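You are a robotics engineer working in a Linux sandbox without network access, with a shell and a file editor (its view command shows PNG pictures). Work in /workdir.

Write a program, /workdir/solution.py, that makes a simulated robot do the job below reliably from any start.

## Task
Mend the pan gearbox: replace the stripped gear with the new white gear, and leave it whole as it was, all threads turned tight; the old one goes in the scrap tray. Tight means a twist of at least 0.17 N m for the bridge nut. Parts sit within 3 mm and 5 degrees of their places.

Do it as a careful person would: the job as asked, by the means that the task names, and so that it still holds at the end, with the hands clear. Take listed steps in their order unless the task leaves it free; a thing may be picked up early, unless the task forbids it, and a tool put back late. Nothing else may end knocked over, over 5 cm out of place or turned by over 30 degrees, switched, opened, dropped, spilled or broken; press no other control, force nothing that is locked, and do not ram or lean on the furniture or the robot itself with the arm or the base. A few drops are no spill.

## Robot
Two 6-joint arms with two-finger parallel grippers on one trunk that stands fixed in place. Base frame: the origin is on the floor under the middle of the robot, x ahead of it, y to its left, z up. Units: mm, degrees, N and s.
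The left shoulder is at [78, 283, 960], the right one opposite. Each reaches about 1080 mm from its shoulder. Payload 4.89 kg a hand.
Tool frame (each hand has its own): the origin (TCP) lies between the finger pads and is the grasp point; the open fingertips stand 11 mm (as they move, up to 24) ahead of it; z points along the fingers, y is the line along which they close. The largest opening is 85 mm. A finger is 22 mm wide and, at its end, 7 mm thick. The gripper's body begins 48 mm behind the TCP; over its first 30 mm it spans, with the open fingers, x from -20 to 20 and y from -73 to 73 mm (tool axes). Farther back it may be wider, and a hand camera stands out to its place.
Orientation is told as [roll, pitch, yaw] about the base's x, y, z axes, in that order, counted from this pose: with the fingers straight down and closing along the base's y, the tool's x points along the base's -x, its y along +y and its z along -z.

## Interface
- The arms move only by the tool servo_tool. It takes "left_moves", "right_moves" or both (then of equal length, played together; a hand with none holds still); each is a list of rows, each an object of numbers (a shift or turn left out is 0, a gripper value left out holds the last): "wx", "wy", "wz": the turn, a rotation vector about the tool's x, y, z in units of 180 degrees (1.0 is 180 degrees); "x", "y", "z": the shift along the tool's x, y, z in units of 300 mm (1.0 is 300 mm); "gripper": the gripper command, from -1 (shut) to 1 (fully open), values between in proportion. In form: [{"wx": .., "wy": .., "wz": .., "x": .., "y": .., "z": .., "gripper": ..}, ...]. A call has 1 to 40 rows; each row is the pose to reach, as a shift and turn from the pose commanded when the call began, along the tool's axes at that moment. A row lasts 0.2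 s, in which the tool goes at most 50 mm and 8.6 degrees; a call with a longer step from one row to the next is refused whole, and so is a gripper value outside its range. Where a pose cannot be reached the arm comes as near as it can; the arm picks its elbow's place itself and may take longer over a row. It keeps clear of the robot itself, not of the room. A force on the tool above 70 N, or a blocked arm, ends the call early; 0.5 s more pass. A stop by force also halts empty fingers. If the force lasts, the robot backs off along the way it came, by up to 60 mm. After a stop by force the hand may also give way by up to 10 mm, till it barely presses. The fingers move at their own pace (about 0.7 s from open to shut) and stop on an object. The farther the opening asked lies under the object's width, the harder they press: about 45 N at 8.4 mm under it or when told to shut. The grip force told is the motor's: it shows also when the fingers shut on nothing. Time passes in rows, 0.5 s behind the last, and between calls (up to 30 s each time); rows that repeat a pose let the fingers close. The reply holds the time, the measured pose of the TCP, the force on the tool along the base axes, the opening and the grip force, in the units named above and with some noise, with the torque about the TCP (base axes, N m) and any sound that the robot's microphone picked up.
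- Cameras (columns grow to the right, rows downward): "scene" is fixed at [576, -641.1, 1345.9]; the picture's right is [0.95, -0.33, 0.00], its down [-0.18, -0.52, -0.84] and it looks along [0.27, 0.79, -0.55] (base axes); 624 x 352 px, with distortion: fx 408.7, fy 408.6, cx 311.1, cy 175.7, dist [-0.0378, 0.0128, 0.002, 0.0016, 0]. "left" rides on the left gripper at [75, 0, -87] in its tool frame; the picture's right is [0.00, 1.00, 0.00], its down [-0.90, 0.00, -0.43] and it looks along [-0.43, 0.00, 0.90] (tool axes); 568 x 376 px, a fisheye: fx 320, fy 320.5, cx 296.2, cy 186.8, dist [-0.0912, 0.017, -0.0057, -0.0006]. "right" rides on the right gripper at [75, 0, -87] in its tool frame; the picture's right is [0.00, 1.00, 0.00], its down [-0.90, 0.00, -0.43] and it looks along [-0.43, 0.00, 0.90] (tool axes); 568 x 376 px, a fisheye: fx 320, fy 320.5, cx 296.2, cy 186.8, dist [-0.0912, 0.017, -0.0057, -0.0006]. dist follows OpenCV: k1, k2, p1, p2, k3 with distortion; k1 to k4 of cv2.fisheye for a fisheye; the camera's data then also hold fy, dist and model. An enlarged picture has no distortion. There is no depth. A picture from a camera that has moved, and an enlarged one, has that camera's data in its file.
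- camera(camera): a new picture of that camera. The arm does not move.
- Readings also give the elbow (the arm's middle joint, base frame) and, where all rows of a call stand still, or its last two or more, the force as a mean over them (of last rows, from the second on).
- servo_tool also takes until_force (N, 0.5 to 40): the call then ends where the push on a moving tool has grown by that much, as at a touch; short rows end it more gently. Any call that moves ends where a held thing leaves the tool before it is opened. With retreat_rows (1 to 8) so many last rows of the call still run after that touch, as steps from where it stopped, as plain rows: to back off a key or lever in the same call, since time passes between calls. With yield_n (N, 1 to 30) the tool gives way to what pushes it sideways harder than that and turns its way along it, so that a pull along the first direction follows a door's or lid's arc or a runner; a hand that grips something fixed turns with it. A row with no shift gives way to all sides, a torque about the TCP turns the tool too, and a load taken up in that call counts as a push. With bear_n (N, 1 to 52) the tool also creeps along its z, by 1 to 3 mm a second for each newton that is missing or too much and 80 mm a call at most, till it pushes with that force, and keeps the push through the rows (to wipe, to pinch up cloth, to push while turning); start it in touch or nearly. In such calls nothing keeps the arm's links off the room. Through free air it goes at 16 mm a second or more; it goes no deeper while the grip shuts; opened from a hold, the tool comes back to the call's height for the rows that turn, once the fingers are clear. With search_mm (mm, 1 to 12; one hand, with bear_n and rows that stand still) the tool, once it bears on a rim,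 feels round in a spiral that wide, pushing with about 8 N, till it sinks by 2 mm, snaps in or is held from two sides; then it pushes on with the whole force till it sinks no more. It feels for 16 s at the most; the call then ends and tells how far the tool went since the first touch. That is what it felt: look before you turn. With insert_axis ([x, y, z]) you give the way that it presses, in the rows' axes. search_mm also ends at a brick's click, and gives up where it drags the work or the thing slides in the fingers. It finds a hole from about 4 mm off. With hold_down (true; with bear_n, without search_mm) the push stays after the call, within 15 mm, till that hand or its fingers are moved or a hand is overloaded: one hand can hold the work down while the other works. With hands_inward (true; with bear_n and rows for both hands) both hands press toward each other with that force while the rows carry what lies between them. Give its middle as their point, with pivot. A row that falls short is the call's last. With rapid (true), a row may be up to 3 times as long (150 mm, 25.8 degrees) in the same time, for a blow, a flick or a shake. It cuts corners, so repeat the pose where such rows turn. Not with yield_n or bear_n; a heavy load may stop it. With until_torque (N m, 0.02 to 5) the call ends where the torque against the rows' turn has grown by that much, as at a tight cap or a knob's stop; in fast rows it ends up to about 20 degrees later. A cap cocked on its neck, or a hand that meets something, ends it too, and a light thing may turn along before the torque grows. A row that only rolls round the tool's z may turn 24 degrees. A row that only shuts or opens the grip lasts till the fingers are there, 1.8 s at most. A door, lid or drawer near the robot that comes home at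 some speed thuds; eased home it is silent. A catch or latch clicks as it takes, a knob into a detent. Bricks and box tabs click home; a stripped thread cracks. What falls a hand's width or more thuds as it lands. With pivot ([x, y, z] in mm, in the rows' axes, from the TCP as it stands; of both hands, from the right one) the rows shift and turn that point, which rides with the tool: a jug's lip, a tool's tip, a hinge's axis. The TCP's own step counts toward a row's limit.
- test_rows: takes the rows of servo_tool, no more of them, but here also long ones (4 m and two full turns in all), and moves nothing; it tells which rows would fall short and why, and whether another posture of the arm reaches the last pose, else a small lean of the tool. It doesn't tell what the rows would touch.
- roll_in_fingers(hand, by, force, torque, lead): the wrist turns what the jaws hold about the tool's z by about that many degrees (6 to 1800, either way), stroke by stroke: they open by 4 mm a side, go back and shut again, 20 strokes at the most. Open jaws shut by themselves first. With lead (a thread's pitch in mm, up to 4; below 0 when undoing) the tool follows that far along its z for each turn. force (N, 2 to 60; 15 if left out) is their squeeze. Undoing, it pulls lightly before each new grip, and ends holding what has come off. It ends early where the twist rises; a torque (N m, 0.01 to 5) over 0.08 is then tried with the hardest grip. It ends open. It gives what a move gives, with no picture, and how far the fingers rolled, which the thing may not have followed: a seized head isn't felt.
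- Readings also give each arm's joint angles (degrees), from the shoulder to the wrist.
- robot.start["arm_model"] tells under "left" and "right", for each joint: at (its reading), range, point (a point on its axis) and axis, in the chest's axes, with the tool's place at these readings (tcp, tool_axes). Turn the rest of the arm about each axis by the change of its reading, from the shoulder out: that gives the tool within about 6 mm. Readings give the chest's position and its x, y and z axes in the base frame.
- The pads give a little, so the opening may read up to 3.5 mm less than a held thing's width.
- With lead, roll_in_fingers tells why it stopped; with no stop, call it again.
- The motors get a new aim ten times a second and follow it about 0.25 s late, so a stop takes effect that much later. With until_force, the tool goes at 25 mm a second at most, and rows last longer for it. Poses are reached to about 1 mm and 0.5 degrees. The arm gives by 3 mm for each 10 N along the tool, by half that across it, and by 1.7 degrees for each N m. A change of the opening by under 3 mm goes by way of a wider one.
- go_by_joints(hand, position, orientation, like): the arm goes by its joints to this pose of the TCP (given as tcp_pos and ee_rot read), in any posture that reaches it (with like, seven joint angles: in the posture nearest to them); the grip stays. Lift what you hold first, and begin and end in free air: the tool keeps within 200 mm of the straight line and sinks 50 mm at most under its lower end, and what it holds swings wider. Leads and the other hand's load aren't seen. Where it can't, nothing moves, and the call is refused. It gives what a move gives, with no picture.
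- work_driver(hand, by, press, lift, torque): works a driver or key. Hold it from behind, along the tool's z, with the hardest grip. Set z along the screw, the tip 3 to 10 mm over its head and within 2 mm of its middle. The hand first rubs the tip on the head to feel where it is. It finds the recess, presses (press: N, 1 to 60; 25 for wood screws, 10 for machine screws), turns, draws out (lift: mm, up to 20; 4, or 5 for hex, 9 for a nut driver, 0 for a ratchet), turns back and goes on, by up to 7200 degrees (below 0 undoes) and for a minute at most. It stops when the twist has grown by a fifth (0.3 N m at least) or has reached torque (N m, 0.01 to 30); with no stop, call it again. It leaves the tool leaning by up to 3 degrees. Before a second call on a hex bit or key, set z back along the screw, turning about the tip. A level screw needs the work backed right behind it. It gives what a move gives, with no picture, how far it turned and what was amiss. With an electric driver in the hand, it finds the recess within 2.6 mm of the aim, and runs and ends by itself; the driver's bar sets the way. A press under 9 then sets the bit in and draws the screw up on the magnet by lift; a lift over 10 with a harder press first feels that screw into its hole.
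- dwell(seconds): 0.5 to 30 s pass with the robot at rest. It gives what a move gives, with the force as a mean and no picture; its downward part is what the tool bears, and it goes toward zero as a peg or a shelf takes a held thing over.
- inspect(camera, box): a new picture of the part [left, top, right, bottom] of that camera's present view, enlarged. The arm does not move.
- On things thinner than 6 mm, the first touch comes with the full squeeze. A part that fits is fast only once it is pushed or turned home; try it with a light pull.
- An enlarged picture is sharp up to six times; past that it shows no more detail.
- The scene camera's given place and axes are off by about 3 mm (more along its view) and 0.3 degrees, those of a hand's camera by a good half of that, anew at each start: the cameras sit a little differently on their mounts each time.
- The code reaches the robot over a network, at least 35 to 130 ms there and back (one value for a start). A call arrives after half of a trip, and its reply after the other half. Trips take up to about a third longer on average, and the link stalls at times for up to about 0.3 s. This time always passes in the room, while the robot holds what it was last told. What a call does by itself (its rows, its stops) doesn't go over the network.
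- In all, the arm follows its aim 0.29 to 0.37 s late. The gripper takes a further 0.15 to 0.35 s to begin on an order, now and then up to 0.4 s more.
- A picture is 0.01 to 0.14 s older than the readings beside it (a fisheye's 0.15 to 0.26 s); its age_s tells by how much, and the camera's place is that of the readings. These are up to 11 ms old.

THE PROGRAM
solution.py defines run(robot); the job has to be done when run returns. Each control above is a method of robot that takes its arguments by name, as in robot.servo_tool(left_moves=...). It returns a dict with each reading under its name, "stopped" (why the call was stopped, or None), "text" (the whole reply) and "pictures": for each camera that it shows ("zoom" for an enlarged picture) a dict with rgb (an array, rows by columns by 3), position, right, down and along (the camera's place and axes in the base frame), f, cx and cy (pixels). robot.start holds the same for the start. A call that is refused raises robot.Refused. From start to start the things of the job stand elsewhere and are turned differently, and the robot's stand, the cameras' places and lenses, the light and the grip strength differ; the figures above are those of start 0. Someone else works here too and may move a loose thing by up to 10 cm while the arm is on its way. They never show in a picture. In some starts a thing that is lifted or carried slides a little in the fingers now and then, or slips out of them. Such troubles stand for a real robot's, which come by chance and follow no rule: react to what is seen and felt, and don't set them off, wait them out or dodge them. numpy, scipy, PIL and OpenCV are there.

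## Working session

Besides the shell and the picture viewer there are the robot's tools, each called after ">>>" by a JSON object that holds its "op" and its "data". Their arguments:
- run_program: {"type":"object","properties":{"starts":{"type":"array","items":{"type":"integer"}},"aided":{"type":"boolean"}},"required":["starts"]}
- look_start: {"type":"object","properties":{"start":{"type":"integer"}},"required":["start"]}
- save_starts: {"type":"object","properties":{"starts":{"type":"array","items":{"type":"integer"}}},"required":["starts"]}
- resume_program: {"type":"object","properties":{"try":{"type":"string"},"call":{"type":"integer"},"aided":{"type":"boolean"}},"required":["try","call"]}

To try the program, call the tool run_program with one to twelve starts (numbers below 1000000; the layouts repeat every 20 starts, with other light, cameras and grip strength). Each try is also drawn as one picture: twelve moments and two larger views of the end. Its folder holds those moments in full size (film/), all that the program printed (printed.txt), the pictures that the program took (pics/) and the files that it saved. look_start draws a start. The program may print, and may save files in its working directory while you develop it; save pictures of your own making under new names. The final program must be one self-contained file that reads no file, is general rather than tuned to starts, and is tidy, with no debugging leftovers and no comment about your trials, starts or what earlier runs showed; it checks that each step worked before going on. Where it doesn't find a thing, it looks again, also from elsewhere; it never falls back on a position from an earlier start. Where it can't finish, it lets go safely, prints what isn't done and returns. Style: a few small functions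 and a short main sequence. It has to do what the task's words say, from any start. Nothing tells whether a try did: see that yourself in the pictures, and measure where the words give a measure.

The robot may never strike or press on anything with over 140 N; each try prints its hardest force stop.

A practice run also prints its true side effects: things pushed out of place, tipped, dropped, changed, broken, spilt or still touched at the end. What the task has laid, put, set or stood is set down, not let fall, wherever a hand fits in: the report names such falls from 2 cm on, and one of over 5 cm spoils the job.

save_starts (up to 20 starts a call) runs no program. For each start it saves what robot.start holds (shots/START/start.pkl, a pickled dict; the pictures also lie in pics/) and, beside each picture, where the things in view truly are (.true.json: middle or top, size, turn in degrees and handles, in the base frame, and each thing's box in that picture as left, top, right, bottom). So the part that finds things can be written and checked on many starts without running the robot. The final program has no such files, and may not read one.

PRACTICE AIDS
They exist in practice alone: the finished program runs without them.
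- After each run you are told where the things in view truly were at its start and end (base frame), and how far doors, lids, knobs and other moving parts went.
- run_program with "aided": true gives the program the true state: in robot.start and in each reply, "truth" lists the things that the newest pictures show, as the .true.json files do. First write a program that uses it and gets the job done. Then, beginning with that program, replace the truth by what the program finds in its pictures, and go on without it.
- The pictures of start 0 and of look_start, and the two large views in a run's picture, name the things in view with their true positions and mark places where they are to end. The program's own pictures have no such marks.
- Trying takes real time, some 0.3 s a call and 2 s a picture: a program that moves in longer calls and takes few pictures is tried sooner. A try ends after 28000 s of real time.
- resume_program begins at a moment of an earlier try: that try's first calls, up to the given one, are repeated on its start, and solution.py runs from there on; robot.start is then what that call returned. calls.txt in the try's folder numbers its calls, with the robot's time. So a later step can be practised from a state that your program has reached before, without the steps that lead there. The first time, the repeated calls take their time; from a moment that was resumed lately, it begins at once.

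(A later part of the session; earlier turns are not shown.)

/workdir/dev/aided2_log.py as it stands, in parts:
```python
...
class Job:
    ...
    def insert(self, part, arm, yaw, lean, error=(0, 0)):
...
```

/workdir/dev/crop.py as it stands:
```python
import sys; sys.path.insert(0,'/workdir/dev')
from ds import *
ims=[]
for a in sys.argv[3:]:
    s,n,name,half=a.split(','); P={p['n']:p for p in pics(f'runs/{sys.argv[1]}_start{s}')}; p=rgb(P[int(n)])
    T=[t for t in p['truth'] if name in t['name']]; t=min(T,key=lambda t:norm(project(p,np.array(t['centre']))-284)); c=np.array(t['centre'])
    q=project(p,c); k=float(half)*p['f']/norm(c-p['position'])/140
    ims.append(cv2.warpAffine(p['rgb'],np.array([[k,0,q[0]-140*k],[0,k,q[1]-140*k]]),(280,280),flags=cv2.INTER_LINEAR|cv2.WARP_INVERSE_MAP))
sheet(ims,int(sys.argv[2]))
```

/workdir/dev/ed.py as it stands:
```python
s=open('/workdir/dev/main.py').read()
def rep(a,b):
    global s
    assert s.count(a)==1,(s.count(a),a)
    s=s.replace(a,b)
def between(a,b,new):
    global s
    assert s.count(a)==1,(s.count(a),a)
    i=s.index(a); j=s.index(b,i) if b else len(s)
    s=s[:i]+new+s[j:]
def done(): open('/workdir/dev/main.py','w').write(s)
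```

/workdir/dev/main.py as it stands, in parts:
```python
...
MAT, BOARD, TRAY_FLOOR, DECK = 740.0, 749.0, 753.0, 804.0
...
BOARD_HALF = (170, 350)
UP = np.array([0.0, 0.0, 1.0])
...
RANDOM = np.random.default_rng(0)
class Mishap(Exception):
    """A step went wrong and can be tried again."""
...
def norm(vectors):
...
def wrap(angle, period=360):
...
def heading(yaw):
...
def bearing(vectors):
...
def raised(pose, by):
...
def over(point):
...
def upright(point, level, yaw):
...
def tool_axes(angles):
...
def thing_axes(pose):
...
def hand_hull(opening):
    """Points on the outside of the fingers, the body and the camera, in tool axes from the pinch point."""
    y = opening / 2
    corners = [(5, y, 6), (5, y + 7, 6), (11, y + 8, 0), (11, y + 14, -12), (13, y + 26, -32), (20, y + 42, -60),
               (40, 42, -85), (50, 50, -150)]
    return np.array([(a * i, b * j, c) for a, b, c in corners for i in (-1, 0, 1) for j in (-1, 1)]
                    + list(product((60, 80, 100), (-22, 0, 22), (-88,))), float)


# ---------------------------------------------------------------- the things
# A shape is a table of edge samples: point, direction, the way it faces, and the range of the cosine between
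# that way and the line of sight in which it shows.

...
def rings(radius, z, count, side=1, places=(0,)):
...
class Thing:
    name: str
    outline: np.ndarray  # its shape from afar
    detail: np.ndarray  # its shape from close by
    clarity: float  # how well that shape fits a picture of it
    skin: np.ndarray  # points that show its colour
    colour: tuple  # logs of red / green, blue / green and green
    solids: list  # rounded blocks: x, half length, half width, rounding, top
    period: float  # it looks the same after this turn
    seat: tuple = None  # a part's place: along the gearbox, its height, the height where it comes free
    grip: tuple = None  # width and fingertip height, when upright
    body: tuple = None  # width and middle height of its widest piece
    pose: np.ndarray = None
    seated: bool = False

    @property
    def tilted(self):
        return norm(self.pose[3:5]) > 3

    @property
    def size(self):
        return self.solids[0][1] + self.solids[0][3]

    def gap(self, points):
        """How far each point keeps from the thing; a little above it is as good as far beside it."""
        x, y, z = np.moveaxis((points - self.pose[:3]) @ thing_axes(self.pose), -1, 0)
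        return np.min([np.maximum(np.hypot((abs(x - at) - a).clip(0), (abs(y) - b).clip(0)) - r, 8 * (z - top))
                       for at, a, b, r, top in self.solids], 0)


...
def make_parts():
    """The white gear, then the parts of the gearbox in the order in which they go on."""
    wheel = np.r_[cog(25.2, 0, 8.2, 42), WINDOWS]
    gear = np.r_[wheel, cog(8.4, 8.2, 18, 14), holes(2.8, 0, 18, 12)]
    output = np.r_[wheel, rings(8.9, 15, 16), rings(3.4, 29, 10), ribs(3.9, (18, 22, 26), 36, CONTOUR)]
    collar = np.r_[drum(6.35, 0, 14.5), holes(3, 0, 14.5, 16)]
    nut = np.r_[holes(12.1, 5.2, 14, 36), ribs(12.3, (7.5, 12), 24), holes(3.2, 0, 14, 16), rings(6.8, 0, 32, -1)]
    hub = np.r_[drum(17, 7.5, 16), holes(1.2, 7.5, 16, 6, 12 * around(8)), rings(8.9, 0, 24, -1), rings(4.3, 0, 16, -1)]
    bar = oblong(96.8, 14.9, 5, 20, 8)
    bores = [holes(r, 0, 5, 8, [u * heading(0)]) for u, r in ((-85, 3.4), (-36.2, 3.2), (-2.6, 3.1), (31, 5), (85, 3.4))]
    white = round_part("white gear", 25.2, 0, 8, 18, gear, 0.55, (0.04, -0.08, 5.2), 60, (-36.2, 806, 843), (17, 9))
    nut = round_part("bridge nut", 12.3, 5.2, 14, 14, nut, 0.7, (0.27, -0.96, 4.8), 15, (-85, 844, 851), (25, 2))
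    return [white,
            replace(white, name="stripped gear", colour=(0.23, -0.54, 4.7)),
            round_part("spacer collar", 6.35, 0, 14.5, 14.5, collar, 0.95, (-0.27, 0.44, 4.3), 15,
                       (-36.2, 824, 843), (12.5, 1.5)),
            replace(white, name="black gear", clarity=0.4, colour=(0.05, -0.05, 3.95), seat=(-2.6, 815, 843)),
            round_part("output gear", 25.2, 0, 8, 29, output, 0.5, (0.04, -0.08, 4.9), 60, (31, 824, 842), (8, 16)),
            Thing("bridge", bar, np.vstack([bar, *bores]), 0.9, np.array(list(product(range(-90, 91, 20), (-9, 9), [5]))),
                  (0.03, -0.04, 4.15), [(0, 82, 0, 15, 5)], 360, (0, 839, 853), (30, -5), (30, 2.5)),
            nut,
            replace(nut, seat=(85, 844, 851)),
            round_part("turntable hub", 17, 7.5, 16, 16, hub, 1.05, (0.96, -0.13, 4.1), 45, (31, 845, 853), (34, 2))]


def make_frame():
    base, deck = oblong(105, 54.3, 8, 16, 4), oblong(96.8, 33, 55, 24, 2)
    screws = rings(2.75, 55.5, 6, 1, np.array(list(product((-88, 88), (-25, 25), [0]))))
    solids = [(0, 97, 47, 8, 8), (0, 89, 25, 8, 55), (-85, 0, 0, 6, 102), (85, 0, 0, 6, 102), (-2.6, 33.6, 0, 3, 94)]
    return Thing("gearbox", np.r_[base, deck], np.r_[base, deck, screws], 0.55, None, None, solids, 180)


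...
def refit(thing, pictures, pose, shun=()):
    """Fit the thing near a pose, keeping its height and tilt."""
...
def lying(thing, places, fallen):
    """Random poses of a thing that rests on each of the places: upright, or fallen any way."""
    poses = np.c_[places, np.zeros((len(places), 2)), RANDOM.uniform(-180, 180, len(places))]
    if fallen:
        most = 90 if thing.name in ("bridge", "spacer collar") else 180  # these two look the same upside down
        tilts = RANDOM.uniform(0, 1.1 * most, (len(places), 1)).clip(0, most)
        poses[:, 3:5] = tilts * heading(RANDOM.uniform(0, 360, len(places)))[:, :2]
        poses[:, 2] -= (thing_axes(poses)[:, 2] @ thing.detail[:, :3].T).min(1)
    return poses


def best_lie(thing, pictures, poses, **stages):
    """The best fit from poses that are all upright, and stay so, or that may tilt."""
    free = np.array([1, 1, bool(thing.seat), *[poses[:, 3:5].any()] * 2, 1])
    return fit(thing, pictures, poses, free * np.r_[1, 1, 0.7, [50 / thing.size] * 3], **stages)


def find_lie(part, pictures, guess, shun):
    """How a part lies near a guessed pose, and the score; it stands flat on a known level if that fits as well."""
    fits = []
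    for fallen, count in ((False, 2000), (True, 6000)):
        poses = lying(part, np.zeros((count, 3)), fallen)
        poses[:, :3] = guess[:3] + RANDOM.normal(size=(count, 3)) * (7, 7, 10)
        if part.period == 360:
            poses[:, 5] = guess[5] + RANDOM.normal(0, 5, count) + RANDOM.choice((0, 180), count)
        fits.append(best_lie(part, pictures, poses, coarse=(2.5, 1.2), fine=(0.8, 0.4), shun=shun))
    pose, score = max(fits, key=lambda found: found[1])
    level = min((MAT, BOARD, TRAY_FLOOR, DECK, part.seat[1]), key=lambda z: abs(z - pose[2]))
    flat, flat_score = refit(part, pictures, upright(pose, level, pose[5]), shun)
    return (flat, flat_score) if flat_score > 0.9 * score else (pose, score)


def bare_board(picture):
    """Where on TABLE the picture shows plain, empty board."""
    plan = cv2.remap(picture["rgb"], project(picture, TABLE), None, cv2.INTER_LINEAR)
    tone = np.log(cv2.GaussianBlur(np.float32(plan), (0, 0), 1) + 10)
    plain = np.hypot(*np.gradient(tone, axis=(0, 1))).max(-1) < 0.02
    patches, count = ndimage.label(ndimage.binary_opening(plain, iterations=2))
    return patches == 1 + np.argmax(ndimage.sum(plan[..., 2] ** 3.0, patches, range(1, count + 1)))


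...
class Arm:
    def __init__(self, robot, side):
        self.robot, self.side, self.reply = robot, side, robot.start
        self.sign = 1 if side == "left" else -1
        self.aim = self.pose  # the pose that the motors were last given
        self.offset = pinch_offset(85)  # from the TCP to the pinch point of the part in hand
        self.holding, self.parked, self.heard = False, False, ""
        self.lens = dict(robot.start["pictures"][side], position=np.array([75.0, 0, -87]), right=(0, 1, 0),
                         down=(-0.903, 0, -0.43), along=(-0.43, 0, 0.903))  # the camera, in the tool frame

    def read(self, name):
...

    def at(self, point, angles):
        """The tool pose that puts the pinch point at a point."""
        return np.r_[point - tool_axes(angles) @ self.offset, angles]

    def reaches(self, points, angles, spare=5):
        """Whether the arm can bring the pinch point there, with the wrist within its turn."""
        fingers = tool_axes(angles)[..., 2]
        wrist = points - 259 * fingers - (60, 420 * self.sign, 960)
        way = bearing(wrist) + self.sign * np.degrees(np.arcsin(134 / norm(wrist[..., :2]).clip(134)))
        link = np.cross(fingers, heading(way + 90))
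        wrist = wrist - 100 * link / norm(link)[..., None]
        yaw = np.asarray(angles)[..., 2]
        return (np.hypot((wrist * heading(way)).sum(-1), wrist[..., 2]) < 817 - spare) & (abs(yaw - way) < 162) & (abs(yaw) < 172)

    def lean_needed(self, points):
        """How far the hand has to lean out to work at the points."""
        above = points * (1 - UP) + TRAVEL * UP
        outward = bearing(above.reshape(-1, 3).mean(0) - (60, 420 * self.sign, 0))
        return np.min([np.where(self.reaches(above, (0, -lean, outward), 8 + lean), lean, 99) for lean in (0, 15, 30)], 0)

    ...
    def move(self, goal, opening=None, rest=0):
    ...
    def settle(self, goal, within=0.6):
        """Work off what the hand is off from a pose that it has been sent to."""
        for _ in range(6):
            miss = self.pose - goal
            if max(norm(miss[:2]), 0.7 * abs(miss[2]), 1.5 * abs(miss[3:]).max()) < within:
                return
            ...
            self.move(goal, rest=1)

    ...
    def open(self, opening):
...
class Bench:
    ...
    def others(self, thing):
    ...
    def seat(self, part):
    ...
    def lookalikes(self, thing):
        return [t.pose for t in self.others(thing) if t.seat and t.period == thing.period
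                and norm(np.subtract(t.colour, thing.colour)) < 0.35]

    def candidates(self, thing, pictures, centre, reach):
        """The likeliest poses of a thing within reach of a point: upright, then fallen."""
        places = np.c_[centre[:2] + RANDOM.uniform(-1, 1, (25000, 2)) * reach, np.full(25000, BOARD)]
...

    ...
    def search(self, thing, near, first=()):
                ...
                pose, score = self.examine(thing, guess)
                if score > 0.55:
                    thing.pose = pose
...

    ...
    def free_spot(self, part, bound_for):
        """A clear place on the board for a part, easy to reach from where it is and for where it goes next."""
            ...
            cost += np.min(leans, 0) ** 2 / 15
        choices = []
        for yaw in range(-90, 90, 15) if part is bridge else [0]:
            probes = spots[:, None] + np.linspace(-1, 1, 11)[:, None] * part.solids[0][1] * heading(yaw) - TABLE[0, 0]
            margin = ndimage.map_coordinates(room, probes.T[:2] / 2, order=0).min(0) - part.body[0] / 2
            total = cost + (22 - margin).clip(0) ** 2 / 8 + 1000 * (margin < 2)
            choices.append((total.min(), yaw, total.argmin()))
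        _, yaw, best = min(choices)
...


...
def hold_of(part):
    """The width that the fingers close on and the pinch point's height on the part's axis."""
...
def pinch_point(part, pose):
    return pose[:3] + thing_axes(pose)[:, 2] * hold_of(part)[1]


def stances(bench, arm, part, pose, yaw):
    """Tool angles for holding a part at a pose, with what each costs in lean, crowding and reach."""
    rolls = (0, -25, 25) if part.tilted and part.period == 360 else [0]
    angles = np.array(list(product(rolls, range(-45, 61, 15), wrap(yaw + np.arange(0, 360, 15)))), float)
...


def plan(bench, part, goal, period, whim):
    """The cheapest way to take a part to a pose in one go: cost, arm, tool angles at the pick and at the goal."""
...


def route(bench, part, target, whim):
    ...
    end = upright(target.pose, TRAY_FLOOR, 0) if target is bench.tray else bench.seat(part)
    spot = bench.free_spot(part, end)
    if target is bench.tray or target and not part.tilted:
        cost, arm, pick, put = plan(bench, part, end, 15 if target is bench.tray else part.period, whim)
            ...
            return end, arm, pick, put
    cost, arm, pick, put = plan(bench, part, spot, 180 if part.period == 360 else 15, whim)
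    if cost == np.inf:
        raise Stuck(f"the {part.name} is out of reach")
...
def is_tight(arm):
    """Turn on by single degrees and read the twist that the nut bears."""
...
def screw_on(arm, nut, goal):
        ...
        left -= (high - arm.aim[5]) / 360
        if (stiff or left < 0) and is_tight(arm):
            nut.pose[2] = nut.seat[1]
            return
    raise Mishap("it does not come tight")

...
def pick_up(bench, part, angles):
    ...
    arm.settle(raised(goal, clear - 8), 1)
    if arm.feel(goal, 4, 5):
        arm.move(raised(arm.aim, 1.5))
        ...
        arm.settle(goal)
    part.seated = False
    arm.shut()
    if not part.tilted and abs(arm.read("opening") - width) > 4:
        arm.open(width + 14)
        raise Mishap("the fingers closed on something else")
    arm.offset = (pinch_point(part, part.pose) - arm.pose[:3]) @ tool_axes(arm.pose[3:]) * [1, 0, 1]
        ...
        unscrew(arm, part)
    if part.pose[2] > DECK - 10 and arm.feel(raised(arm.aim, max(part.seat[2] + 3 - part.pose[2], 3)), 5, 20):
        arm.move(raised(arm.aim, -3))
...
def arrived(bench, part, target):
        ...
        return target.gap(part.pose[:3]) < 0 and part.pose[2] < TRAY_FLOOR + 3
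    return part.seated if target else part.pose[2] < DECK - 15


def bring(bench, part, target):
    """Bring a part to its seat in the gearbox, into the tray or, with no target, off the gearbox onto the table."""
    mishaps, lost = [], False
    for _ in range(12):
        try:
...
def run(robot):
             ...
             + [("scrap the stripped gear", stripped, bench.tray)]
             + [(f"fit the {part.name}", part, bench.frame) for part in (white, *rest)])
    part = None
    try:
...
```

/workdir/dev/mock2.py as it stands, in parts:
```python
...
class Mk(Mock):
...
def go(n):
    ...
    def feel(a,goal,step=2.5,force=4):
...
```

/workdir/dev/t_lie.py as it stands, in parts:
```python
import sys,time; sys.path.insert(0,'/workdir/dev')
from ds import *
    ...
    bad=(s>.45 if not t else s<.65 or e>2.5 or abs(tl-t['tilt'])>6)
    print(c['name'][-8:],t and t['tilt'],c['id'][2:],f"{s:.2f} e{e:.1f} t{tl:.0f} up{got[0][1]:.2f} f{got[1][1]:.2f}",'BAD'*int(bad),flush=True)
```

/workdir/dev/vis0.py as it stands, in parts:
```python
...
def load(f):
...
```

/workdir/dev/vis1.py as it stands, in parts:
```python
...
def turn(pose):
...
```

View /tmp/m.png

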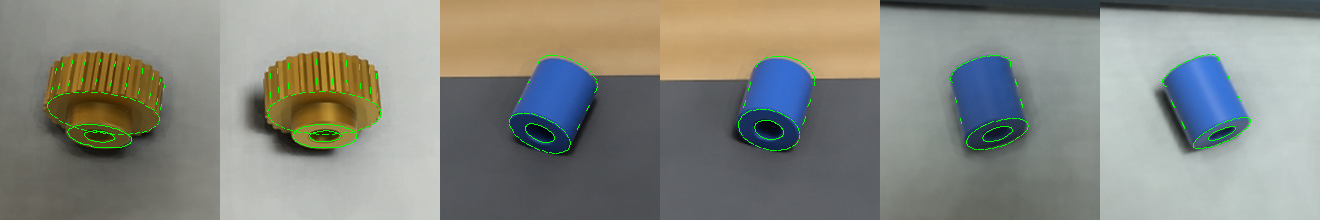

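```bash
cd /workdir; cat > /tmp/e.py <<'E'
import sys; sys.path.insert(0,'/workdir/dev')
from ed import *
rep('''        most = 90 if thing.name in ("bridge", "spacer collar") else 180  # these two look the same upside down
''','''        most = 90 if thing.reversible else 180
''')
rep('''    @property
    def size(self):''','''    @property
    def reversible(self):
        return self.name in ("bridge", "spacer collar")

    @property
    def size(self):''')
rep('''def best_lie(''','''def turned_over(part, pose, count):
    """Random poses in which the part's widest piece fills about the same space, but upside down."""
    tilt = pose[3:5] + RANDOM.normal(0, 7, (count, 2))
    poses = np.c_[RANDOM.normal(0, 1, (count, 3)), tilt * (1 - 180 / norm(tilt))[:, None], RANDOM.uniform(0, 360, count)]
    poses[:, :3] += pose[:3] + part.body[1] * (thing_axes(pose) - thing_axes(poses))[..., 2]
    return poses


def best_lie(''')
rep('''    pose, score = max(fits, key=lambda found: found[1])
''','''    if not part.reversible:
        fits.append(best_lie(part, pictures, turned_over(part, fits[1][0], 300), shun=shun))
    pose, score = max(fits, key=lambda found: found[1])
''')
rep('(-0.27, 0.44, 4.3)','(-0.35, 0.5, 4.3)')
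done()
E
python /tmp/e.py; sed -i 's/f{got\[1\]\[1\]:.2f}"/f{got[1][1]:.2f} o{got[-1][1]:.2f}"/' dev/t_lie.py; dev/two t_lie.py "." > /tmp/o; grep -v -E "hub 0|gear 0|None" /tmp/o; echo; grep -E "hub 0|gear 0|None" /tmp/o | grep BAD; echo; grep -E "hub 0|gear 0|None" /tmp/o | awk '{k=$1$2$3; s=$(NF-5-($NF=="BAD")); if(!(k in lo)||s<lo[k])lo[k]=s; if(s>hi[k])hi[k]=s} END{for(k in lo) print k,lo[k],hi[k]}'
```

```text
able hub 180 1/27/506 1.06 e0.9 t180 up0.91 f1.06 o0.91 
able hub 180 1/27/532 1.08 e1.3 t180 up0.93 f1.08 o0.93 
able hub 180 1/27/592 1.04 e0.7 t180 up0.88 f1.04 o0.88 
ack gear 10 1/29/299 1.03 e1.6 t9 up0.61 f1.03 o0.68 
ack gear 180 1/20/340 1.03 e2.1 t179 up0.86 f1.03 o0.87 
ack gear 21 1/25/317 1.28 e0.8 t18 up0.53 f1.28 o1.16 
ack gear 52 1/38/329 0.96 e1.7 t52 up0.12 f0.96 o0.89 
bridge 0 1/23/146 1.25 e1.3 t0 up1.26 f1.37 o1.37 
bridge 0 1/24/434 1.28 e1.0 t0 up1.28 f1.28 o1.28 
bridge 0 1/27/167 1.26 e1.3 t0 up1.26 f1.29 o1.29 
bridge 0 1/29/163 1.32 e1.2 t0 up1.32 f1.36 o1.36 
bridge 0 1/30/324 1.16 e0.5 t0 up1.16 f1.16 o1.16 
bridge 0 1/38/141 1.17 e0.7 t0 up1.18 f1.20 o1.20 
bridge 22 1/24/419 1.21 e1.2 t19 up0.93 f1.21 o1.21 
bridge 23 1/37/167 1.36 e0.5 t24 up0.90 f1.36 o1.36 
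bridge 23 1/37/460 1.25 e1.3 t21 up0.90 f1.25 o1.25 
bridge 9 1/24/193 1.31 e1.3 t7 up1.00 f1.31 o1.31 
idge nut 0 1/25/125 1.03 e1.0 t3 up1.02 f1.03 o0.55 
idge nut 0 1/25/491 0.89 e0.8 t0 up0.92 f0.92 o0.46 
idge nut 0 1/25/511 1.04 e0.8 t0 up1.06 f1.06 o0.63 
idge nut 0 1/29/85 1.09 e1.8 t3 up1.06 f1.09 o0.53 
idge nut 0 1/30/81 1.09 e0.3 t0 up1.09 f1.10 o0.58 
idge nut 0 1/37/84 1.11 e1.1 t0 up1.12 f1.12 o0.62 
idge nut 0 1/38/83 1.06 e0.6 t0 up1.06 f1.08 o0.58 
idge nut 0 10/4/159 1.10 e0.1 t0 up1.10 f1.10 o0.62 
idge nut 12 1/27/128 1.02 e0.4 t14 up0.67 f1.02 o0.68 
idge nut 180 1/23/466 1.11 e0.8 t179 up0.72 f1.11 o0.76 
idge nut 180 1/23/620 1.15 e0.9 t178 up0.73 f1.15 o0.78 
idge nut 180 1/23/661 1.12 e0.7 t177 up0.73 f0.77 o1.12 
idge nut 180 1/23/82 1.07 e0.4 t177 up0.71 f1.07 o0.75 
idge nut 180 1/29/377 1.18 e1.1 t177 up0.73 f0.75 o1.18 
idge nut 180 1/30/129 1.19 e0.9 t173 up0.74 f0.79 o1.19 BAD
idge nut 180 1/30/353 1.17 e1.6 t173 up0.74 f0.78 o1.17 BAD
idge nut 180 1/30/378 1.19 e0.7 t178 up0.75 f0.79 o1.19 
idge nut 180 1/30/401 1.15 e1.7 t173 up0.74 f0.78 o1.15 BAD
idge nut 180 1/30/441 1.17 e0.3 t179 up0.74 f0.78 o1.17 
idge nut 180 1/35/189 1.13 e2.3 t172 up0.74 f0.76 o1.13 BAD
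idge nut 180 1/38/523 1.07 e1.0 t172 up0.71 f0.74 o1.07 BAD
idge nut 180 1/38/578 1.08 e1.9 t171 up0.71 f0.74 o1.08 BAD
idge nut 90 1/29/404 0.86 e3.4 t92 up0.26 f0.86 o0.49 BAD
ite gear 11 0/13/20 1.32 e1.6 t12 up0.70 f1.32 o0.97 
ite gear 24 1/38/259 1.40 e1.0 t24 up0.42 f1.40 o1.09 
put gear 11 1/27/187 1.61 e0.9 t9 up0.94 f1.61 o1.16 
r collar 0 1/20/204 1.27 e0.7 t0 up1.30 f1.29 o1.29 
r collar 0 1/25/212 1.21 e0.9 t0 up1.24 f1.23 o1.23 
r collar 0 1/46/215 1.29 e0.5 t0 up1.28 f1.27 o1.27 
r collar 90 1/35/264 0.87 e1.6 t90 up0.34 f0.87 o0.87 
r collar 90 1/37/299 0.77 e2.6 t91 up0.34 f0.77 o0.77 BAD

able hub None 1/27/624 1.12 e0.0 t180 up0.94 f0.94 o1.12 BAD
ack gear None 1/20/302 0.61 e0.0 t0 up0.12 f0.57 o0.64 BAD
bridge None 1/37/151 0.49 e0.0 t88 up0.45 f0.49 o0.49 BAD
bridge None 1/37/157 0.52 e0.0 t16 up0.46 f0.52 o0.52 BAD
put gear None 1/32/226 0.83 e0.0 t0 up0.83 f0.82 o0.80 BAD
put gear None 1/46/314 0.65 e0.0 t4 up0.60 f0.65 o0.61 BAD

rcollarNone 0.02 0.02
pedgear0 0.87 0.87
itegearNone 0.00 0.32
itegear0 0.97 1.55
ackgearNone 0.07 0.61
putgearNone 0.65 0.83
bridgeNone1/37/151 0.49 0.49
ackgear0 1.04 1.21
ablehub0 0.79 1.09
ablehubNone 1.12 1.12
putgear0 1.38 1.65
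bridgeNone1/37/157 0.52 0.52
```

```bash
cd /workdir; python dev/crop.py 011 4 24,193,bridge,130 24,419,bridge,130 37,167,bridge,130 37,460,bridge,130 38,329,black,80 25,317,black,80 38,259,white,80 27,187,output,80 && echo ok; for a in "24 193 200" "37 167 174" "37 460 466" "24 419 425"; do set -- $a; dev/lg 011_start$1 $2 $3 140 | grep -E "route|MISHAP|stopped|shut"; done
```

```text
ok
```

View /tmp/m.png

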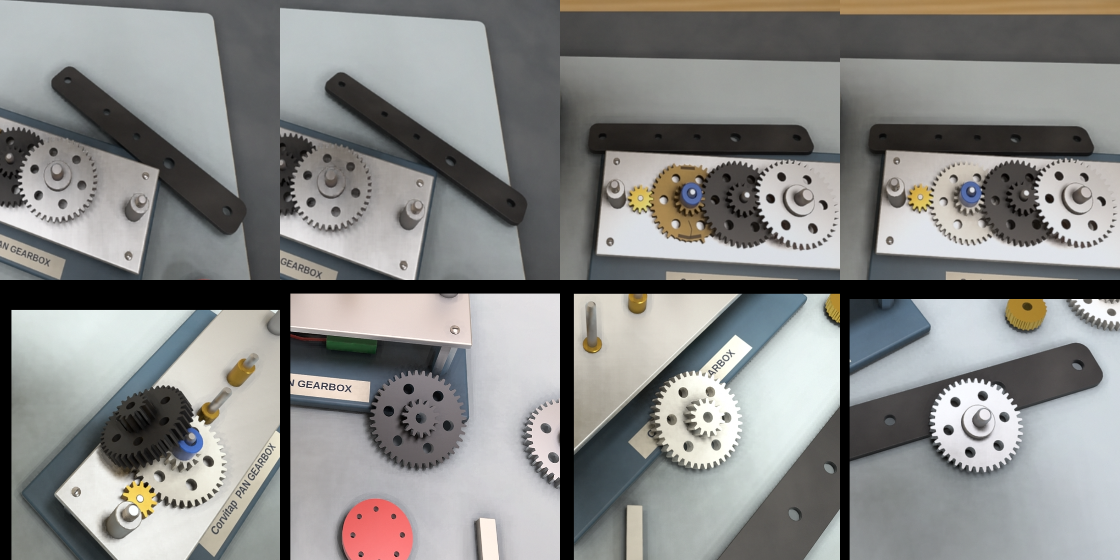

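```bash
cd /workdir; dev/lg 011_start24 192 200 140 | grep -E "route|MISHAP|stopped|shut"; dev/lg 011_start37 166 174 140 | grep -E "route|MISHAP|stopped|shut";  dev/lg 011_start38 328 345 140 | grep -E "route|MISHAP|shut"; dev/lg 011_start29 376 380 220 | grep -v -E "lie|refit"; ls runs/011_start24
```

```text
= route output gear [ 883.6 -209.7 824. 0. 0. -108.5] -> [1000. -320. 749. 0. 0. -180.] right [ 0. -15. 71.5] [ 0. -15. 0.]
= route output gear [791.7 -26.9 824. 0. 0. -93. ] -> [ 754. -164. 749. 0. 0. -180.] right [ 0. 0. 87.] [0. 0. 0.]
= route black gear [803.6 -96.5 821.8 -38.3 33. 25.5] -> [760. 70. 749. 0. 0. -8.7] right [ 0. 15. 49.3] [ 0. -30. 15.]
 337 608.9 r shut<pick_up r1 [807.5 -90.8 838.5 0. 14.9 49.3] F [ 0.2 -1.2 0.7] Tz -0.01 o 48.9 35.8 
= route black gear [758.7 69. 749. 0. 0. 19.1] -> [ 816.7 -135.7 815. 0. 0. -45.3] right [ 0. 0. 34.1] [ 0. 0. -30.3]
 376 668.4 l travel<view r6 [834. 244.6 959.7 0.2 -9.9 0.1] F [0.2 0. 0.5] Tz 0.0 o 85.3 0.0 
 examine 377 bridge nut score 0.84 [857.3 222.5 762.9 10.7 174.1 79.2] err [ 1. 0.5 -0.1] yaw 6.2 truetilt 180 2.1s
= route bridge nut [857.3 222.5 762.9 10.7 174.1 79.2] -> [844. 202. 749. 0. 0. 202.7] left [ 0. 60. -123.5] [ 0. -45. 0.]
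 378 676.4 l travel<pick_up r24 [ 849. 211.1 902.7 -0.5 57.4 -119. ] F [-0.5 0.4 0.6] Tz -0.05 o 39.0 0.0 left hand out of reach, approached as far as the arm can: row 24 (row 24: the arm would meet the robot's body; sho
!! MISHAP carry Mishap('it is out of reach')
 379 677.9 l travel<view r4 [ 692.7 211.6 902.8 -0.2 57.5 -118.9] F [-0.4 -0.6 -0.2] Tz -0.02 o 39.0 0.1 
 380 683.2 l travel<view r23 [697.1 168.1 959.9 -0.2 -10.1 0.2] F [-0.5 0.7 -0.7] Tz -0.03 o 39.0 0.1 
calls.txt
dev.pkl
film
film.png
log.txt
pics
printed.txt
solution.py
```

```bash
cd /workdir; dev/lg 011_start24 405 425 150 | grep -E "route|MISHAP|stopped|shut|pick_up"; dev/lg 011_start37 448 466 150 | grep -E "route|MISHAP|stopped|shut|pick_up"; python - <<'E'
import pickle,numpy as np
np.set_printoptions(suppress=True,precision=1)
for s in (24,37):
    S=pickle.load(open(f'runs/011_start{s}/dev.pkl','rb'))['states']; k=max(S); print(s,k,S[k]['things'][0])
E
```

```text
 405 748.8 r pick_up<carry r2 [ 930.2 -275.3 824.7 1.1 0.3 48. ] F [-2.6 0.2 14.3] Tz -0.01 o 45.1 3.3 
 406 749.9 r settle<pick_up r2 [ 930.3 -275.5 824.9 0.8 0.3 48. ] F [-5.1 -1. 20.8] Tz 0.03 o 45.5 5.7 
 407 751.1 r settle<pick_up r2 [ 930.7 -275.8 824.5 1. 0.4 48.1] F [-9. -0.6 30.2] Tz 0.1 o 46.4 7.9 
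 408 752.2 r settle<pick_up r2 [ 930.7 -275.8 824.7 0.3 0.2 48. ] F [-10.2 -1.3 37.3] Tz 0.18 o 46.8 9.4 
 409 753.3 r settle<pick_up r2 [ 930.9 -276.1 824.5 0.4 0. 47.9] F [-10.3 -0.9 44.7] Tz 0.28 o 46.8 10.7 
 410 755.1 r settle<pick_up r2 [ 929.5 -274.5 823.6 0.6 0. 47.9] F [-18.3 0.2 53.2] Tz 0.23 o 48.9 16.9 
 411 757.0 r settle<pick_up r2 [ 936.2 -277.8 788.9 -1.8 -0.5 47.1] F [ 6.6 -0.8 3.1] Tz -0.04 o 43.2 0.1 
 412 758.2 r feel<pick_up r10 [ 936.3 -277.9 788.7 -1.6 -0.6 47.1] F [ 2.9 -1.3 1.7] Tz -0.03 o 43.4 0.0 stopped in row 3 (right hand): the force on t
 413 759.1 r pick_up<carry r1 [ 936. -277.7 788.9 -1.8 -0.6 46.9] F [ 8.3 -1.8 -0.4] Tz -0.05 o 43.1 0.2 
 414 761.3 r shut<pick_up r1 [ 934.9 -276.5 790.1 -2.1 -0.4 47.3] F [ 0.6 -0.7 -0.4] Tz 0.03 o 0.1 30.9 
!! MISHAP carry Mishap('it is not in the fingers')
= route bridge [ 937.8 -281.8 754. 11.8 14. -127. ] -> [ 946. -326. 749. 0. 0. -179.8] right [ 0. 0. 52.9] [0. 0. 0.]
 420 771.9 r travel<pick_up r8 [ 938.3 -281.7 908.9 -2. -0.2 52.4] F [-0.3 -0.2 0.5] Tz -0.01 o 43.7 0.0 
 421 773.9 r pick_up<carry r6 [ 939.1 -284.5 819.3 -2.1 -0.2 52.3] F [ 0. 0. -0.5] Tz 0.0 o 43.7 0.0 
 refit 422 confirm<pick_up bridge score 1.19 [ 937.7 -282.5 754. 11.8 14. -127.4] moved [-0.1 -0.7] err [-0.7 0. -0.6] yaw -0.4 truetilt 22
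 423 775.3 r pick_up<carry r2 [ 939.7 -285.4 810.9 -2.1 -0.2 52.2] F [0.4 0.4 0.2] Tz -0.05 o 43.7 0.0 
 424 776.5 r settle<pick_up r2 [ 939.8 -283.2 810.2 -0.7 -0.2 52.8] F [-0.3 -0.2 -0.2] Tz 0.02 o 43.7 0.0 
 425 777.6 r settle<pick_up r2 [ 939.7 -282.7 810.5 -0.3 0. 52.8] F [0.6 0.3 0.7] Tz 0.01 o 43.7 0.0 
 448 765.9 l pick_up<carry r5 [858.2 17.8 825.2 0.8 0. -89.8] F [-2.8 0.9 17.3] Tz -0.03 o 44.8 4.5 stops so far: 3, the hardest at 78 N
 refit 449 confirm<pick_up bridge score 1.26 [855.2 20.9 756.2 0.9 22.5 -90. ] moved [-0.5 0.3] err [ 0.1 -0.1 -0.5] yaw 0.0 truetilt 23
 450 767.3 l pick_up<carry r2 [857.7 17.7 824.5 0.5 0. -89.8] F [-4.7 1. 30. ] Tz 0.05 o 45.5 6.3 stops so far: 3, the hardest at 78 N
 451 769.0 l settle<pick_up r2 [852.4 17.8 822.5 0. -0.1 -90. ] F [-13.7 -4.1 34.8] Tz 0.15 o 48.1 13.4 stops so far: 3, the hardest at 78 N
 452 770.1 l settle<pick_up r2 [855.2 18. 822.9 -0.2 -0.3 -89.9] F [-13.3 -5.7 42.8] Tz 0.15 o 48.1 15.0 stops so far: 3, the hardest at 78 N
 453 771.2 l settle<pick_up r2 [854.5 17.8 822.3 -0.6 0. -89.9] F [-18.2 -9.9 50.6] Tz 0.4 o 48.8 18.9 stops so far: 3, the hardest at 78 N
 454 772.4 l settle<pick_up r2 [853.7 17.9 821.3 -0.7 -0.1 -89.9] F [-23.6 -13. 54.9] Tz 0.44 o 49.8 22.0 stops so far: 3, the hardest at 78 N
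 455 773.5 l settle<pick_up r2 [857.4 20.2 816.9 -1.4 0. -89.9] F [11.1 0.8 -4.5] Tz -0.16 o 56.7 0.0 stops so far: 4, the hardest at 78 N stopped in 
!! MISHAP carry Mishap('the arm was stopped on its way')
= route bridge [855.5 21. 757. 0.6 22.7 -90.4] -> [ 712. 160. 749. 0. 0. -104.9] left [ 0. 0. -90.5] [ 25. 0. -105.]
 461 785.8 l travel<pick_up r12 [854.6 19.4 910.6 0.6 -0.4 -90.5] F [ 0.2 -0.9 0.5] Tz -0.01 o 45.0 0.2 stops so far: 4, the hardest at 78 N
 462 787.5 l pick_up<carry r5 [855.8 19.2 825.9 0.5 -0.3 -90.4] F [1.3 0.3 4.9] Tz -0.01 o 45.0 0.6 stops so far: 4, the hardest at 78 N
 refit 463 confirm<pick_up bridge score 1.17 [855.3 21. 757. 0.6 22.7 -90.3] moved [-0.2 0. ] err [-0.7 0. 0.3] yaw -0.3 truetilt 23
 464 788.9 l pick_up<carry r2 [856.2 19.1 825.5 0.3 -0.3 -90.4] F [-3.3 2. 15.2] Tz -0.03 o 45.3 4.2 stops so far: 4, the hardest at 78 N
 465 790.0 l settle<pick_up r2 [854.9 19.2 824.9 -0.1 -0.2 -90.4] F [-4.9 0. 23.2] Tz 0.02 o 46.6 6.8 stops so far: 4, the hardest at 78 N
 466 791.0 l settle<pick_up r2 [854.5 19.2 824.4 -0.4 -0.3 -90.4] F [-7.3 -3.4 29.9] Tz 0.02 o 47.4 8.3 stops so far: 4, the hardest at 78 N
24 347 (array([ 892.6, -179.5,  749. ,    0. ,    0. , -108.4]), False)
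37 375 (array([793.3,   4.8, 749. ,   0. ,   0. , -93. ]), False)
```

```bash
cd /workdir; cat > /tmp/p.py <<'E'
import re,glob,numpy as np,collections
turns=[];F=collections.defaultdict(list);srch=collections.Counter()
for d in sorted(glob.glob('runs/01[02]_*')):
    y=None;tot=0;step=''
    for l in open(d+'/log.txt'):
        if l.startswith('== STEP'):
            if tot: turns.append(round(tot/360,2))
            tot=0; step=' '.join(l.split()[5:])
        m=re.match(r'   (\d+) \S+ (\w) (\S+) r\d+ \[(.*?)\] F \[(.*?)\]',l)
        if not m: continue
        p=np.array(m[4].split(),float); f=np.linalg.norm(np.array(m[5].split(),float))
        if m[3]=='spin<screw_on' and p[5]<y: tot+=y-p[5]
        y=p[5]; F[m[3]].append((round(f),d[-3:],m[1],step))
        if m[3].startswith('push_on'): srch[step]+=1
print(sorted(turns)); print(srch)
for k,v in F.items():
    v.sort(reverse=True)
    if v[0][0]>5: print(k,len(v),sum(x[0]>8 for x in v),v[:3])
E
python /tmp/p.py; grep -E "hub 0|gear 0" /tmp/o | awk '{u=substr($(NF-2),3);o=substr($NF,2);k=$1$2; if(o/u>m[k])m[k]=o/u} END{for(k in m)print k,m[k]}'; cat dev/mock2.py
```

```text
[np.float64(6.04), np.float64(6.06), np.float64(6.06), np.float64(6.06), np.float64(6.07), np.float64(6.07), np.float64(6.07), np.float64(6.07), np.float64(6.07), np.float64(6.07), np.float64(6.07), np.float64(6.07), np.float64(6.07), np.float64(6.07), np.float64(6.07), np.float64(6.07), np.float64(6.07), np.float64(6.08), np.float64(6.08), np.float64(6.08), np.float64(6.08), np.float64(6.08), np.float64(6.08), np.float64(6.08), np.float64(6.09), np.float64(6.09), np.float64(6.09), np.float64(6.09), np.float64(6.09), np.float64(6.1), np.float64(6.1), np.float64(6.11), np.float64(6.11), np.float64(6.13), np.float64(6.13), np.float64(6.13)]
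Counter({'black gear gearbox': 9, 'white gear gearbox': 8, 'spacer collar gearbox': 2, 'bridge gearbox': 2, 'output gear gearbox': 1})
settle<pick_up 989 36 [(31, '101', '357', 'bridge gearbox'), (27, '101', '356', 'bridge gearbox'), (22, 'rt4', '330', 'black gear gearbox')]
shut<pick_up 360 12 [(25, 'rt4', '368', 'black gear gearbox'), (24, 'rt4', '331', 'black gear gearbox'), (21, '104', '250', 'stripped gear scrap tray')]
set_down<carry 204 2 [(9, 'rt4', '150', 'bridge nut None'), (9, '104', '156', 'bridge nut None'), (2, 't16', '81', 'bridge nut None')]
feel<set_down 204 0 [(8, '104', '157', 'bridge nut None'), (5, 'rt4', '151', 'bridge nut None'), (2, 't15', '309', 'spacer collar None')]
spin<unscrew 406 1 [(10, '104', '95', 'bridge nut None'), (8, 't15', '176', 'bridge nut None'), (8, 'rt2', '154', 'bridge nut None')]
push_on<carry 22 1 [(10, '108', '288', 'bridge gearbox'), (3, '104', '310', 'spacer collar gearbox'), (2, 't16', '283', 'black gear gearbox')]
spin<screw_on 371 2 [(11, '105', '381', 'bridge nut gearbox'), (9, 't16', '443', 'bridge nut gearbox'), (7, '102', '506', 'bridge nut gearbox')]
screw_on<carry 36 0 [(7, '112', '493', 'bridge nut gearbox'), (7, '105', '380', 'bridge nut gearbox'), (6, 'rt2', '390', 'bridge nut gearbox')]
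on_thread<screw_on 36 0 [(7, '105', '383', 'bridge nut gearbox'), (6, 't16', '421', 'bridge nut gearbox'), (6, '112', '432', 'bridge nut gearbox')]
spin<is_tight 222 0 [(7, '113', '494', 'bridge nut gearbox'), (6, '101', '427', 'bridge nut gearbox'), (5, 'rt2', '468', 'bridge nut gearbox')]
on_thread<unscrew 7 0 [(8, 't15', '226', 'bridge nut None'), (6, '112', '114', 'bridge nut None'), (6, '104', '147', 'bridge nut None')]
putgear 1
ackgear 0.666667
pedgear 0.579545
itegear 0.753731
ablehub 0.845361
import sys,glob,time,pickle,inspect as I; sys.path.insert(0,'/workdir/dev')
import numpy as np, cv2
from vis0 import load,save,truths,plan as planview
from mock import Mock
import main as M
np.set_printoptions(suppress=True,precision=0,linewidth=200)
TR={0:(865,303),12:(882,252),4:(1018,138)}
class Mk(Mock):
    def camera(s,camera):
        f=sorted(glob.glob(f'runs/006_start{s.n}/pics/*_{camera}.png')) or sorted(glob.glob(f'runs/010_start{s.n}/pics/*_{camera}.png'))
        return dict(pictures={camera:load(f[1]) if f else s.start['pictures'][camera]})
    def inspect(s,camera,box):
        assert 0<=box[0]<box[2]<=568 and 0<=box[1]<box[3]<=376,box
        return dict(pictures=dict(zoom={}))
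    def servo_tool(s,**k):
        r=Mock.servo_tool(s,**k); r['stopped']=None; r['text']='heard: snap' if 'bear_n' in k else ''; return r
ims=[]
def go(n):
    m=Mk(n); T=truths(n); T.setdefault('scrap tray',dict(centre=TR.get(n,(870,300)),yaw=88))
    def search(b,thing,near=None,first=()):
        t=T[thing.name]; thing.pose=M.upright(np.array(t['centre'],float),845 if 'hub' in thing.name else 749,t['yaw'])
        if 'white' in thing.name and n==13: thing.pose[2:5]=746,0,12
        for a in(-55,55): b.view(thing.pose,930+thing.size,-30,a)
    M.Bench.search=search
    M.Bench.frame_under=lambda b,h,p: M.upright(np.array(T['gearbox frame']['centre']),749,T['gearbox frame']['yaw'])
    M.Bench.confirm=lambda b,p: b.arm.look(p.pose[:3],30)
    M.Bench.stayed=lambda b,t: True
    M.Arm.calibrate=lambda a,p: None
    M.Arm.look=lambda a,p=None,h=0: look(a,p,h) if p is not None else m.camera(a.side)['pictures'][a.side]
    def feel(a,goal,step=2.5,force=4):
        c=[f.function for f in I.stack(0)[1:3]]
        hit=c[0]=='set_down' or c==['on_thread','screw_on']
        a.glide(M.raised(goal,14*(c[0]=='set_down')),step=step); return hit
    M.Arm.feel=feel; M.is_tight=lambda a: True
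    out=[]; spots=[]
    def route(b,part,target,whim):
        t=time.process_time(); r=route0(b,part,target,whim); tt.append(time.process_time()-t)
        out.append(f'{part.name.split()[-1][:3] if "gear" not in part.name else part.name[:3]}:{r[1].side[0]}'+(f'{r[2][1]:.0f}/{r[3][1]:.0f}' if r[2][1] or r[3][1] else ''))
        m.r[r[1].side+"_opening"]=M.hold_of(part)[0]
        if r[0][2]<760: spots.append((part,r[0]))
        return r
    tt=[]; M.route=route
    M.run(m)
    print(n,m.calls,round(m.r['time']),round(max(tt),1),' '.join(out),flush=True)
    im=np.ascontiguousarray(np.hstack([cv2.remap(p['rgb'],M.project(p,M.TABLE),None,1)[:,sl] for p,sl in((m.camera('right')['pictures']['right'],slice(0,280)),(m.camera('left')['pictures']['left'],slice(280,None)))]))
    for p,q in spots:
        e=[tuple(((q[:3]+k*p.solids[0][1]*M.heading(q[5])-M.TABLE[0,0])[1::-1]/2).astype(int).tolist()) for k in(-1,1)]
        cv2.line(im,*e,{'tur':(255,0,0),'str':(200,150,0),'spa':(0,0,255),'whi':(0,255,0)}.get(p.name[:3],(255,0,255)),int(p.body[0]/2))
    save(f'/tmp/plan{n:02d}.png',im[::-1,::-1])
look=M.Arm.look; route0=M.route
for n in map(int,sys.argv[1:]): go(n)
```

```bash
cd /workdir; cat > /tmp/e.py <<'E'
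import sys; sys.path.insert(0,'/workdir/dev')
from ed import *
between('''    return np.array([(a * i, b * j, c) for a, b, c in corners''','''

# ---------------------------------------------------------------- the things''','''    flank = np.concatenate(np.linspace(corners[:-1], corners[1:], 3, endpoint=False))
    sides = [flank * (i, j, 1) for i in (-1, -0.4, 0.4, 1) for j in (-1, 1)]
    return np.vstack([*sides, *product(range(40, 101, 12), range(-22, 23, 11), [-88])])
''')
rep("rings(8.9, 0, 24, -1), rings(4.3, 0, 16, -1)]","rings(8.9, 0, 32, -1), rings(4.3, 0, 24, -1)]")
rep("hub, 1.05, (0.96","hub, 0.9, (0.96")
rep("(-36.2, 806, 843), (17, 9))","(-36.2, 806, 843), (17, 9.8))")
between('''    flat, flat_score = refit(part, pictures, upright(pose, level''','''

def bare_board''','''    for height in (level, pose[2]) if norm(pose[3:5]) < 10 else ():
        flat, flat_score = refit(part, pictures, upright(pose, height, pose[5]), shun)
        if flat_score > 0.9 * score:
            return flat, flat_score
    return pose, score
''')
between('''    def reaches(self''','''    def lean_needed''','''    def wrist(self, points, angles):
        """The three joints of the wrist, from the hand back, for a pinch point; and the bearing of the arm."""
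        fingers = tool_axes(angles)[..., 2]
        last = points - 259 * fingers
        out = last - self.shoulder
        way = bearing(out) + self.sign * np.degrees(np.arcsin(134 / norm(out[..., :2]).clip(134)))
        link = np.cross(fingers, heading(way + 90))
        middle = last - 100 * link / norm(link)[..., None]
        return np.stack([last, middle, middle + 134 * self.sign * heading(way + 90)]), way

    def reaches(self, points, angles, spare=5):
        """Whether the arm can bring the pinch point there, with the wrist within its turn."""
        joints, way = self.wrist(points, angles)
        yaw = np.asarray(angles)[..., 2]
        return (norm(joints[2] - self.shoulder) < 817 - spare) & (abs(yaw - way) < 162) & (abs(yaw) < 172)

''')
rep('''        self.aim = self.pose  # the pose''','''        self.shoulder = np.array([60, 420 * self.sign, 960])
        self.aim = self.pose  # the pose''')
rep("mean(0) - (60, 420 * self.sign, 0))","mean(0) - self.shoulder)")
rep('''    def at(self, point, angles):''','''    @property
    def pressing(self):
        return norm(self.read("wrist_force")) > 6

    def at(self, point, angles):''')
rep('''            if max(norm(miss[:2]), 0.7''','''            if self.pressing or max(norm(miss[:2]), 0.7''')
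between('''        return [t.pose for t in self.others(thing) if t.seat and''','''
    def candidates''','''        return [other.pose for other in self.others(thing) if other.seat and other.size == thing.size]
''')
rep("if score > 0.55:","if score > 0.65:")
rep('''    pose: np.ndarray = None
''','''    held_at: float = 0  # how far from its middle it is to be held
    pose: np.ndarray = None
''')
rep("return pose[:3] + thing_axes(pose)[:, 2] * hold_of(part)[1]","return pose[:3] + thing_axes(pose) @ (part.held_at, 0, hold_of(part)[1])")
between('''    rolls = (0, -25, 25)''','''def plan(''','''    rolls = (0, -25, 25) if part.name == "bridge" and pose[2] < DECK else [0]
    angles = np.array(list(product(rolls, range(-45, 61, 15), wrap(yaw + np.arange(0, 360, 15)))), float)
    axes, point = tool_axes(angles), pinch_point(part, pose)
    hull = hand_hull(hold_of(part)[0] + 12)
    hand, wrist = point + hull @ axes.transpose(0, 2, 1), arm.wrist(point, angles)[0]
    gap = np.min([thing.gap(hand).min(1) for thing in bench.others(part)], 0)
    cost = 0.02 * norm(angles[:, :2]) ** 2 + abs(angles[:, 2]) / 60 + 4 * (6 - gap).clip(0, 14)
    spare = 5 + abs(angles[:, 1]) * (part.name == "bridge nut")
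    fine = [arm.reaches(over(point), angles, spare), axes[:, 0, 2] > -0.3,
            hand[:, hull[:, 2] < -20, 2].min(1) > BOARD, bench.frame.gap(hand).min(1) > -3,
            wrist[..., 2].min(0) > BOARD + 95, bench.frame.gap(wrist - 70 * UP).min(0) > 60,
            abs(wrist[0, :, 1] - bench.middle[1]) < BOARD_HALF[1] + 40]
    return angles, np.where(np.all(fine, 0), cost, np.inf)


''')
rep('''    spot = bench.free_spot(part, end)
''','''    spot, part.held_at = bench.free_spot(part, end), 0
''')
between('''    cost, arm, pick, put = plan(bench, part, spot, 180''','''    if cost == np.inf''','''    choices = []
    for part.held_at in (0, -50, 50, -88, 88) if part.name == "bridge" else [0]:
        cost, *way = plan(bench, part, spot, 180 if part.name == "bridge" else 15, whim)
        choices.append((cost + abs(part.held_at) / 2, part.held_at, *way))
    cost, part.held_at, arm, pick, put = min(choices, key=lambda choice: choice[0])
''')
rep('''        if (stiff or left < 0) and is_tight(arm):
''','''        if (stiff or left < 0) and is_tight(arm):
            if left > 1.5:
                raise Mishap("it jams on its thread")
''')
between('''    if arm.feel(goal, 4, 5):''','''    part.seated = False''','''    if arm.pressing:
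        raise Mishap("something is in the way")
    touched = arm.feel(goal, 4, 5)
    if not touched:
        arm.settle(goal)
    if touched or arm.pressing:
        arm.move(raised(arm.aim, 1.5 + 1.5 * arm.pressing))
''')
between('''    if part.pose[2] > DECK - 10 and arm.feel''','''        arm.open(width + 14)
        raise Mishap("it is caught")''','''    start, free = arm.aim, part.seat[2] + 3 - part.pose[2] if part.pose[2] > DECK - 10 else 10
    if arm.feel(raised(start, max(free, 3)), 5, 20) or arm.pressing:
        arm.move(start)
''')
rep('''    return part.seated if target else part.pose[2] < DECK - 15
''','''    return part.seated if target else part.pose[2] < DECK - 15 and bench.tray.gap(part.pose[:3]) > 0
''')
rep('''    mishaps, lost = [], False
    for _ in range(12):''','''    mishaps, lost = [], arrived(bench, part, target)
    for _ in range(20):''')
rep('''for part in (white, *rest)])''','''for part in (white, *rest)]
             + [("see that the stripped gear is in the tray", stripped, bench.tray)])''')
rep("solids = [(0, 97, 47, 8, 8), (0, 89, 25, 8, 55), (-85, 0, 0, 6, 102), (85, 0, 0, 6, 102), (-2.6, 33.6, 0, 3, 94)]","solids = [(0, 97, 47, 8, 8), (0, 89, 25, 8, 55), (-85, 0, 0, 6, 102), (85, 0, 0, 6, 102), (-2.6, 33.6, 0, 3, 94)]")
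done()
E
python /tmp/e.py
python - <<'E'
s=open('/workdir/dev/mock2.py').read()
s=s.replace("        t=T[thing.name]; thing.pose","        if 'strip' in thing.name: return\n        t=T[thing.name]; thing.pose")
s=s.replace("        m.r[r[1].side+\"_opening\"]","""        g=[min(t.gap(M.pinch_point(part,q)+M.hand_hull(M.hold_of(part)[0]+12)@M.tool_axes(a).T).min() for t in b.others(part)) for q,a in((part.pose,r[2]),(r[0],r[3]))]
        if min(g)<3: out[-1]+=f'({min(g):.0f})'
        if part.held_at or r[2][0] or r[3][0]: out[-1]+=f'@{part.held_at},{r[2][0]},{r[3][0]}'
        m.r[r[1].side+\"_opening\"]""")
s=s.replace("for n in map(int,sys.argv[1:]): go(n)","for n in list(map(int,sys.argv[2:]))[int(sys.argv[1])::2]: go(n)")
open('/workdir/dev/mock2.py','w').write(s)
E
dev/two mock2.py 0 1 2 4 12 13
```

```text
0 355 678 1.4 hub:r nut:r nut:l bri:l out:l bla:l col:l str:l(-8) whi:r col:r bla:l out:l bri:l nut:l nut:r hub:r
1 368 722 1.5 hub:l nut:l nut:l bri:l out:l bla:l col:l str:l(-8) whi:r-15/-15 whi:l col:l bla:l out:l bri:l nut:l nut:l hub:l
12 426 896 1.1 hub:r-15/-15 nut:r-15/-15 nut:l bri:l out:l-15/-15 bla:l col:l str:l(-8) whi:r whi:l col:l bla:l out:l-15/-15 bri:l nut:l nut:r-15/-15 hub:r-15/-15
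13 372 718 1.5 hub:r nut:r nut:l bri:r out:r bla:r col:l str:l(-8) whi:r-15/-30 whi:r col:l bla:l out:r bri:r nut:l nut:r hub:r
2 435 878 1.5 hub:r nut:r nut:r-15/-15 bri:r out:r bla:r col:r str:r-15/-15(-8) whi:r col:r bla:r out:r bri:r nut:r-15/-15 nut:r hub:r
4 557 1029 1.1 hub:r nut:r nut:r30/30 bri:r out:r-15/-15 bla:r-15/-15 col:r str:l-30/-30(-8) whi:r-15/-15 col:r bla:r-15/-15 out:r-15/-15 bri:r nut:r30/30 nut:r hub:r
```

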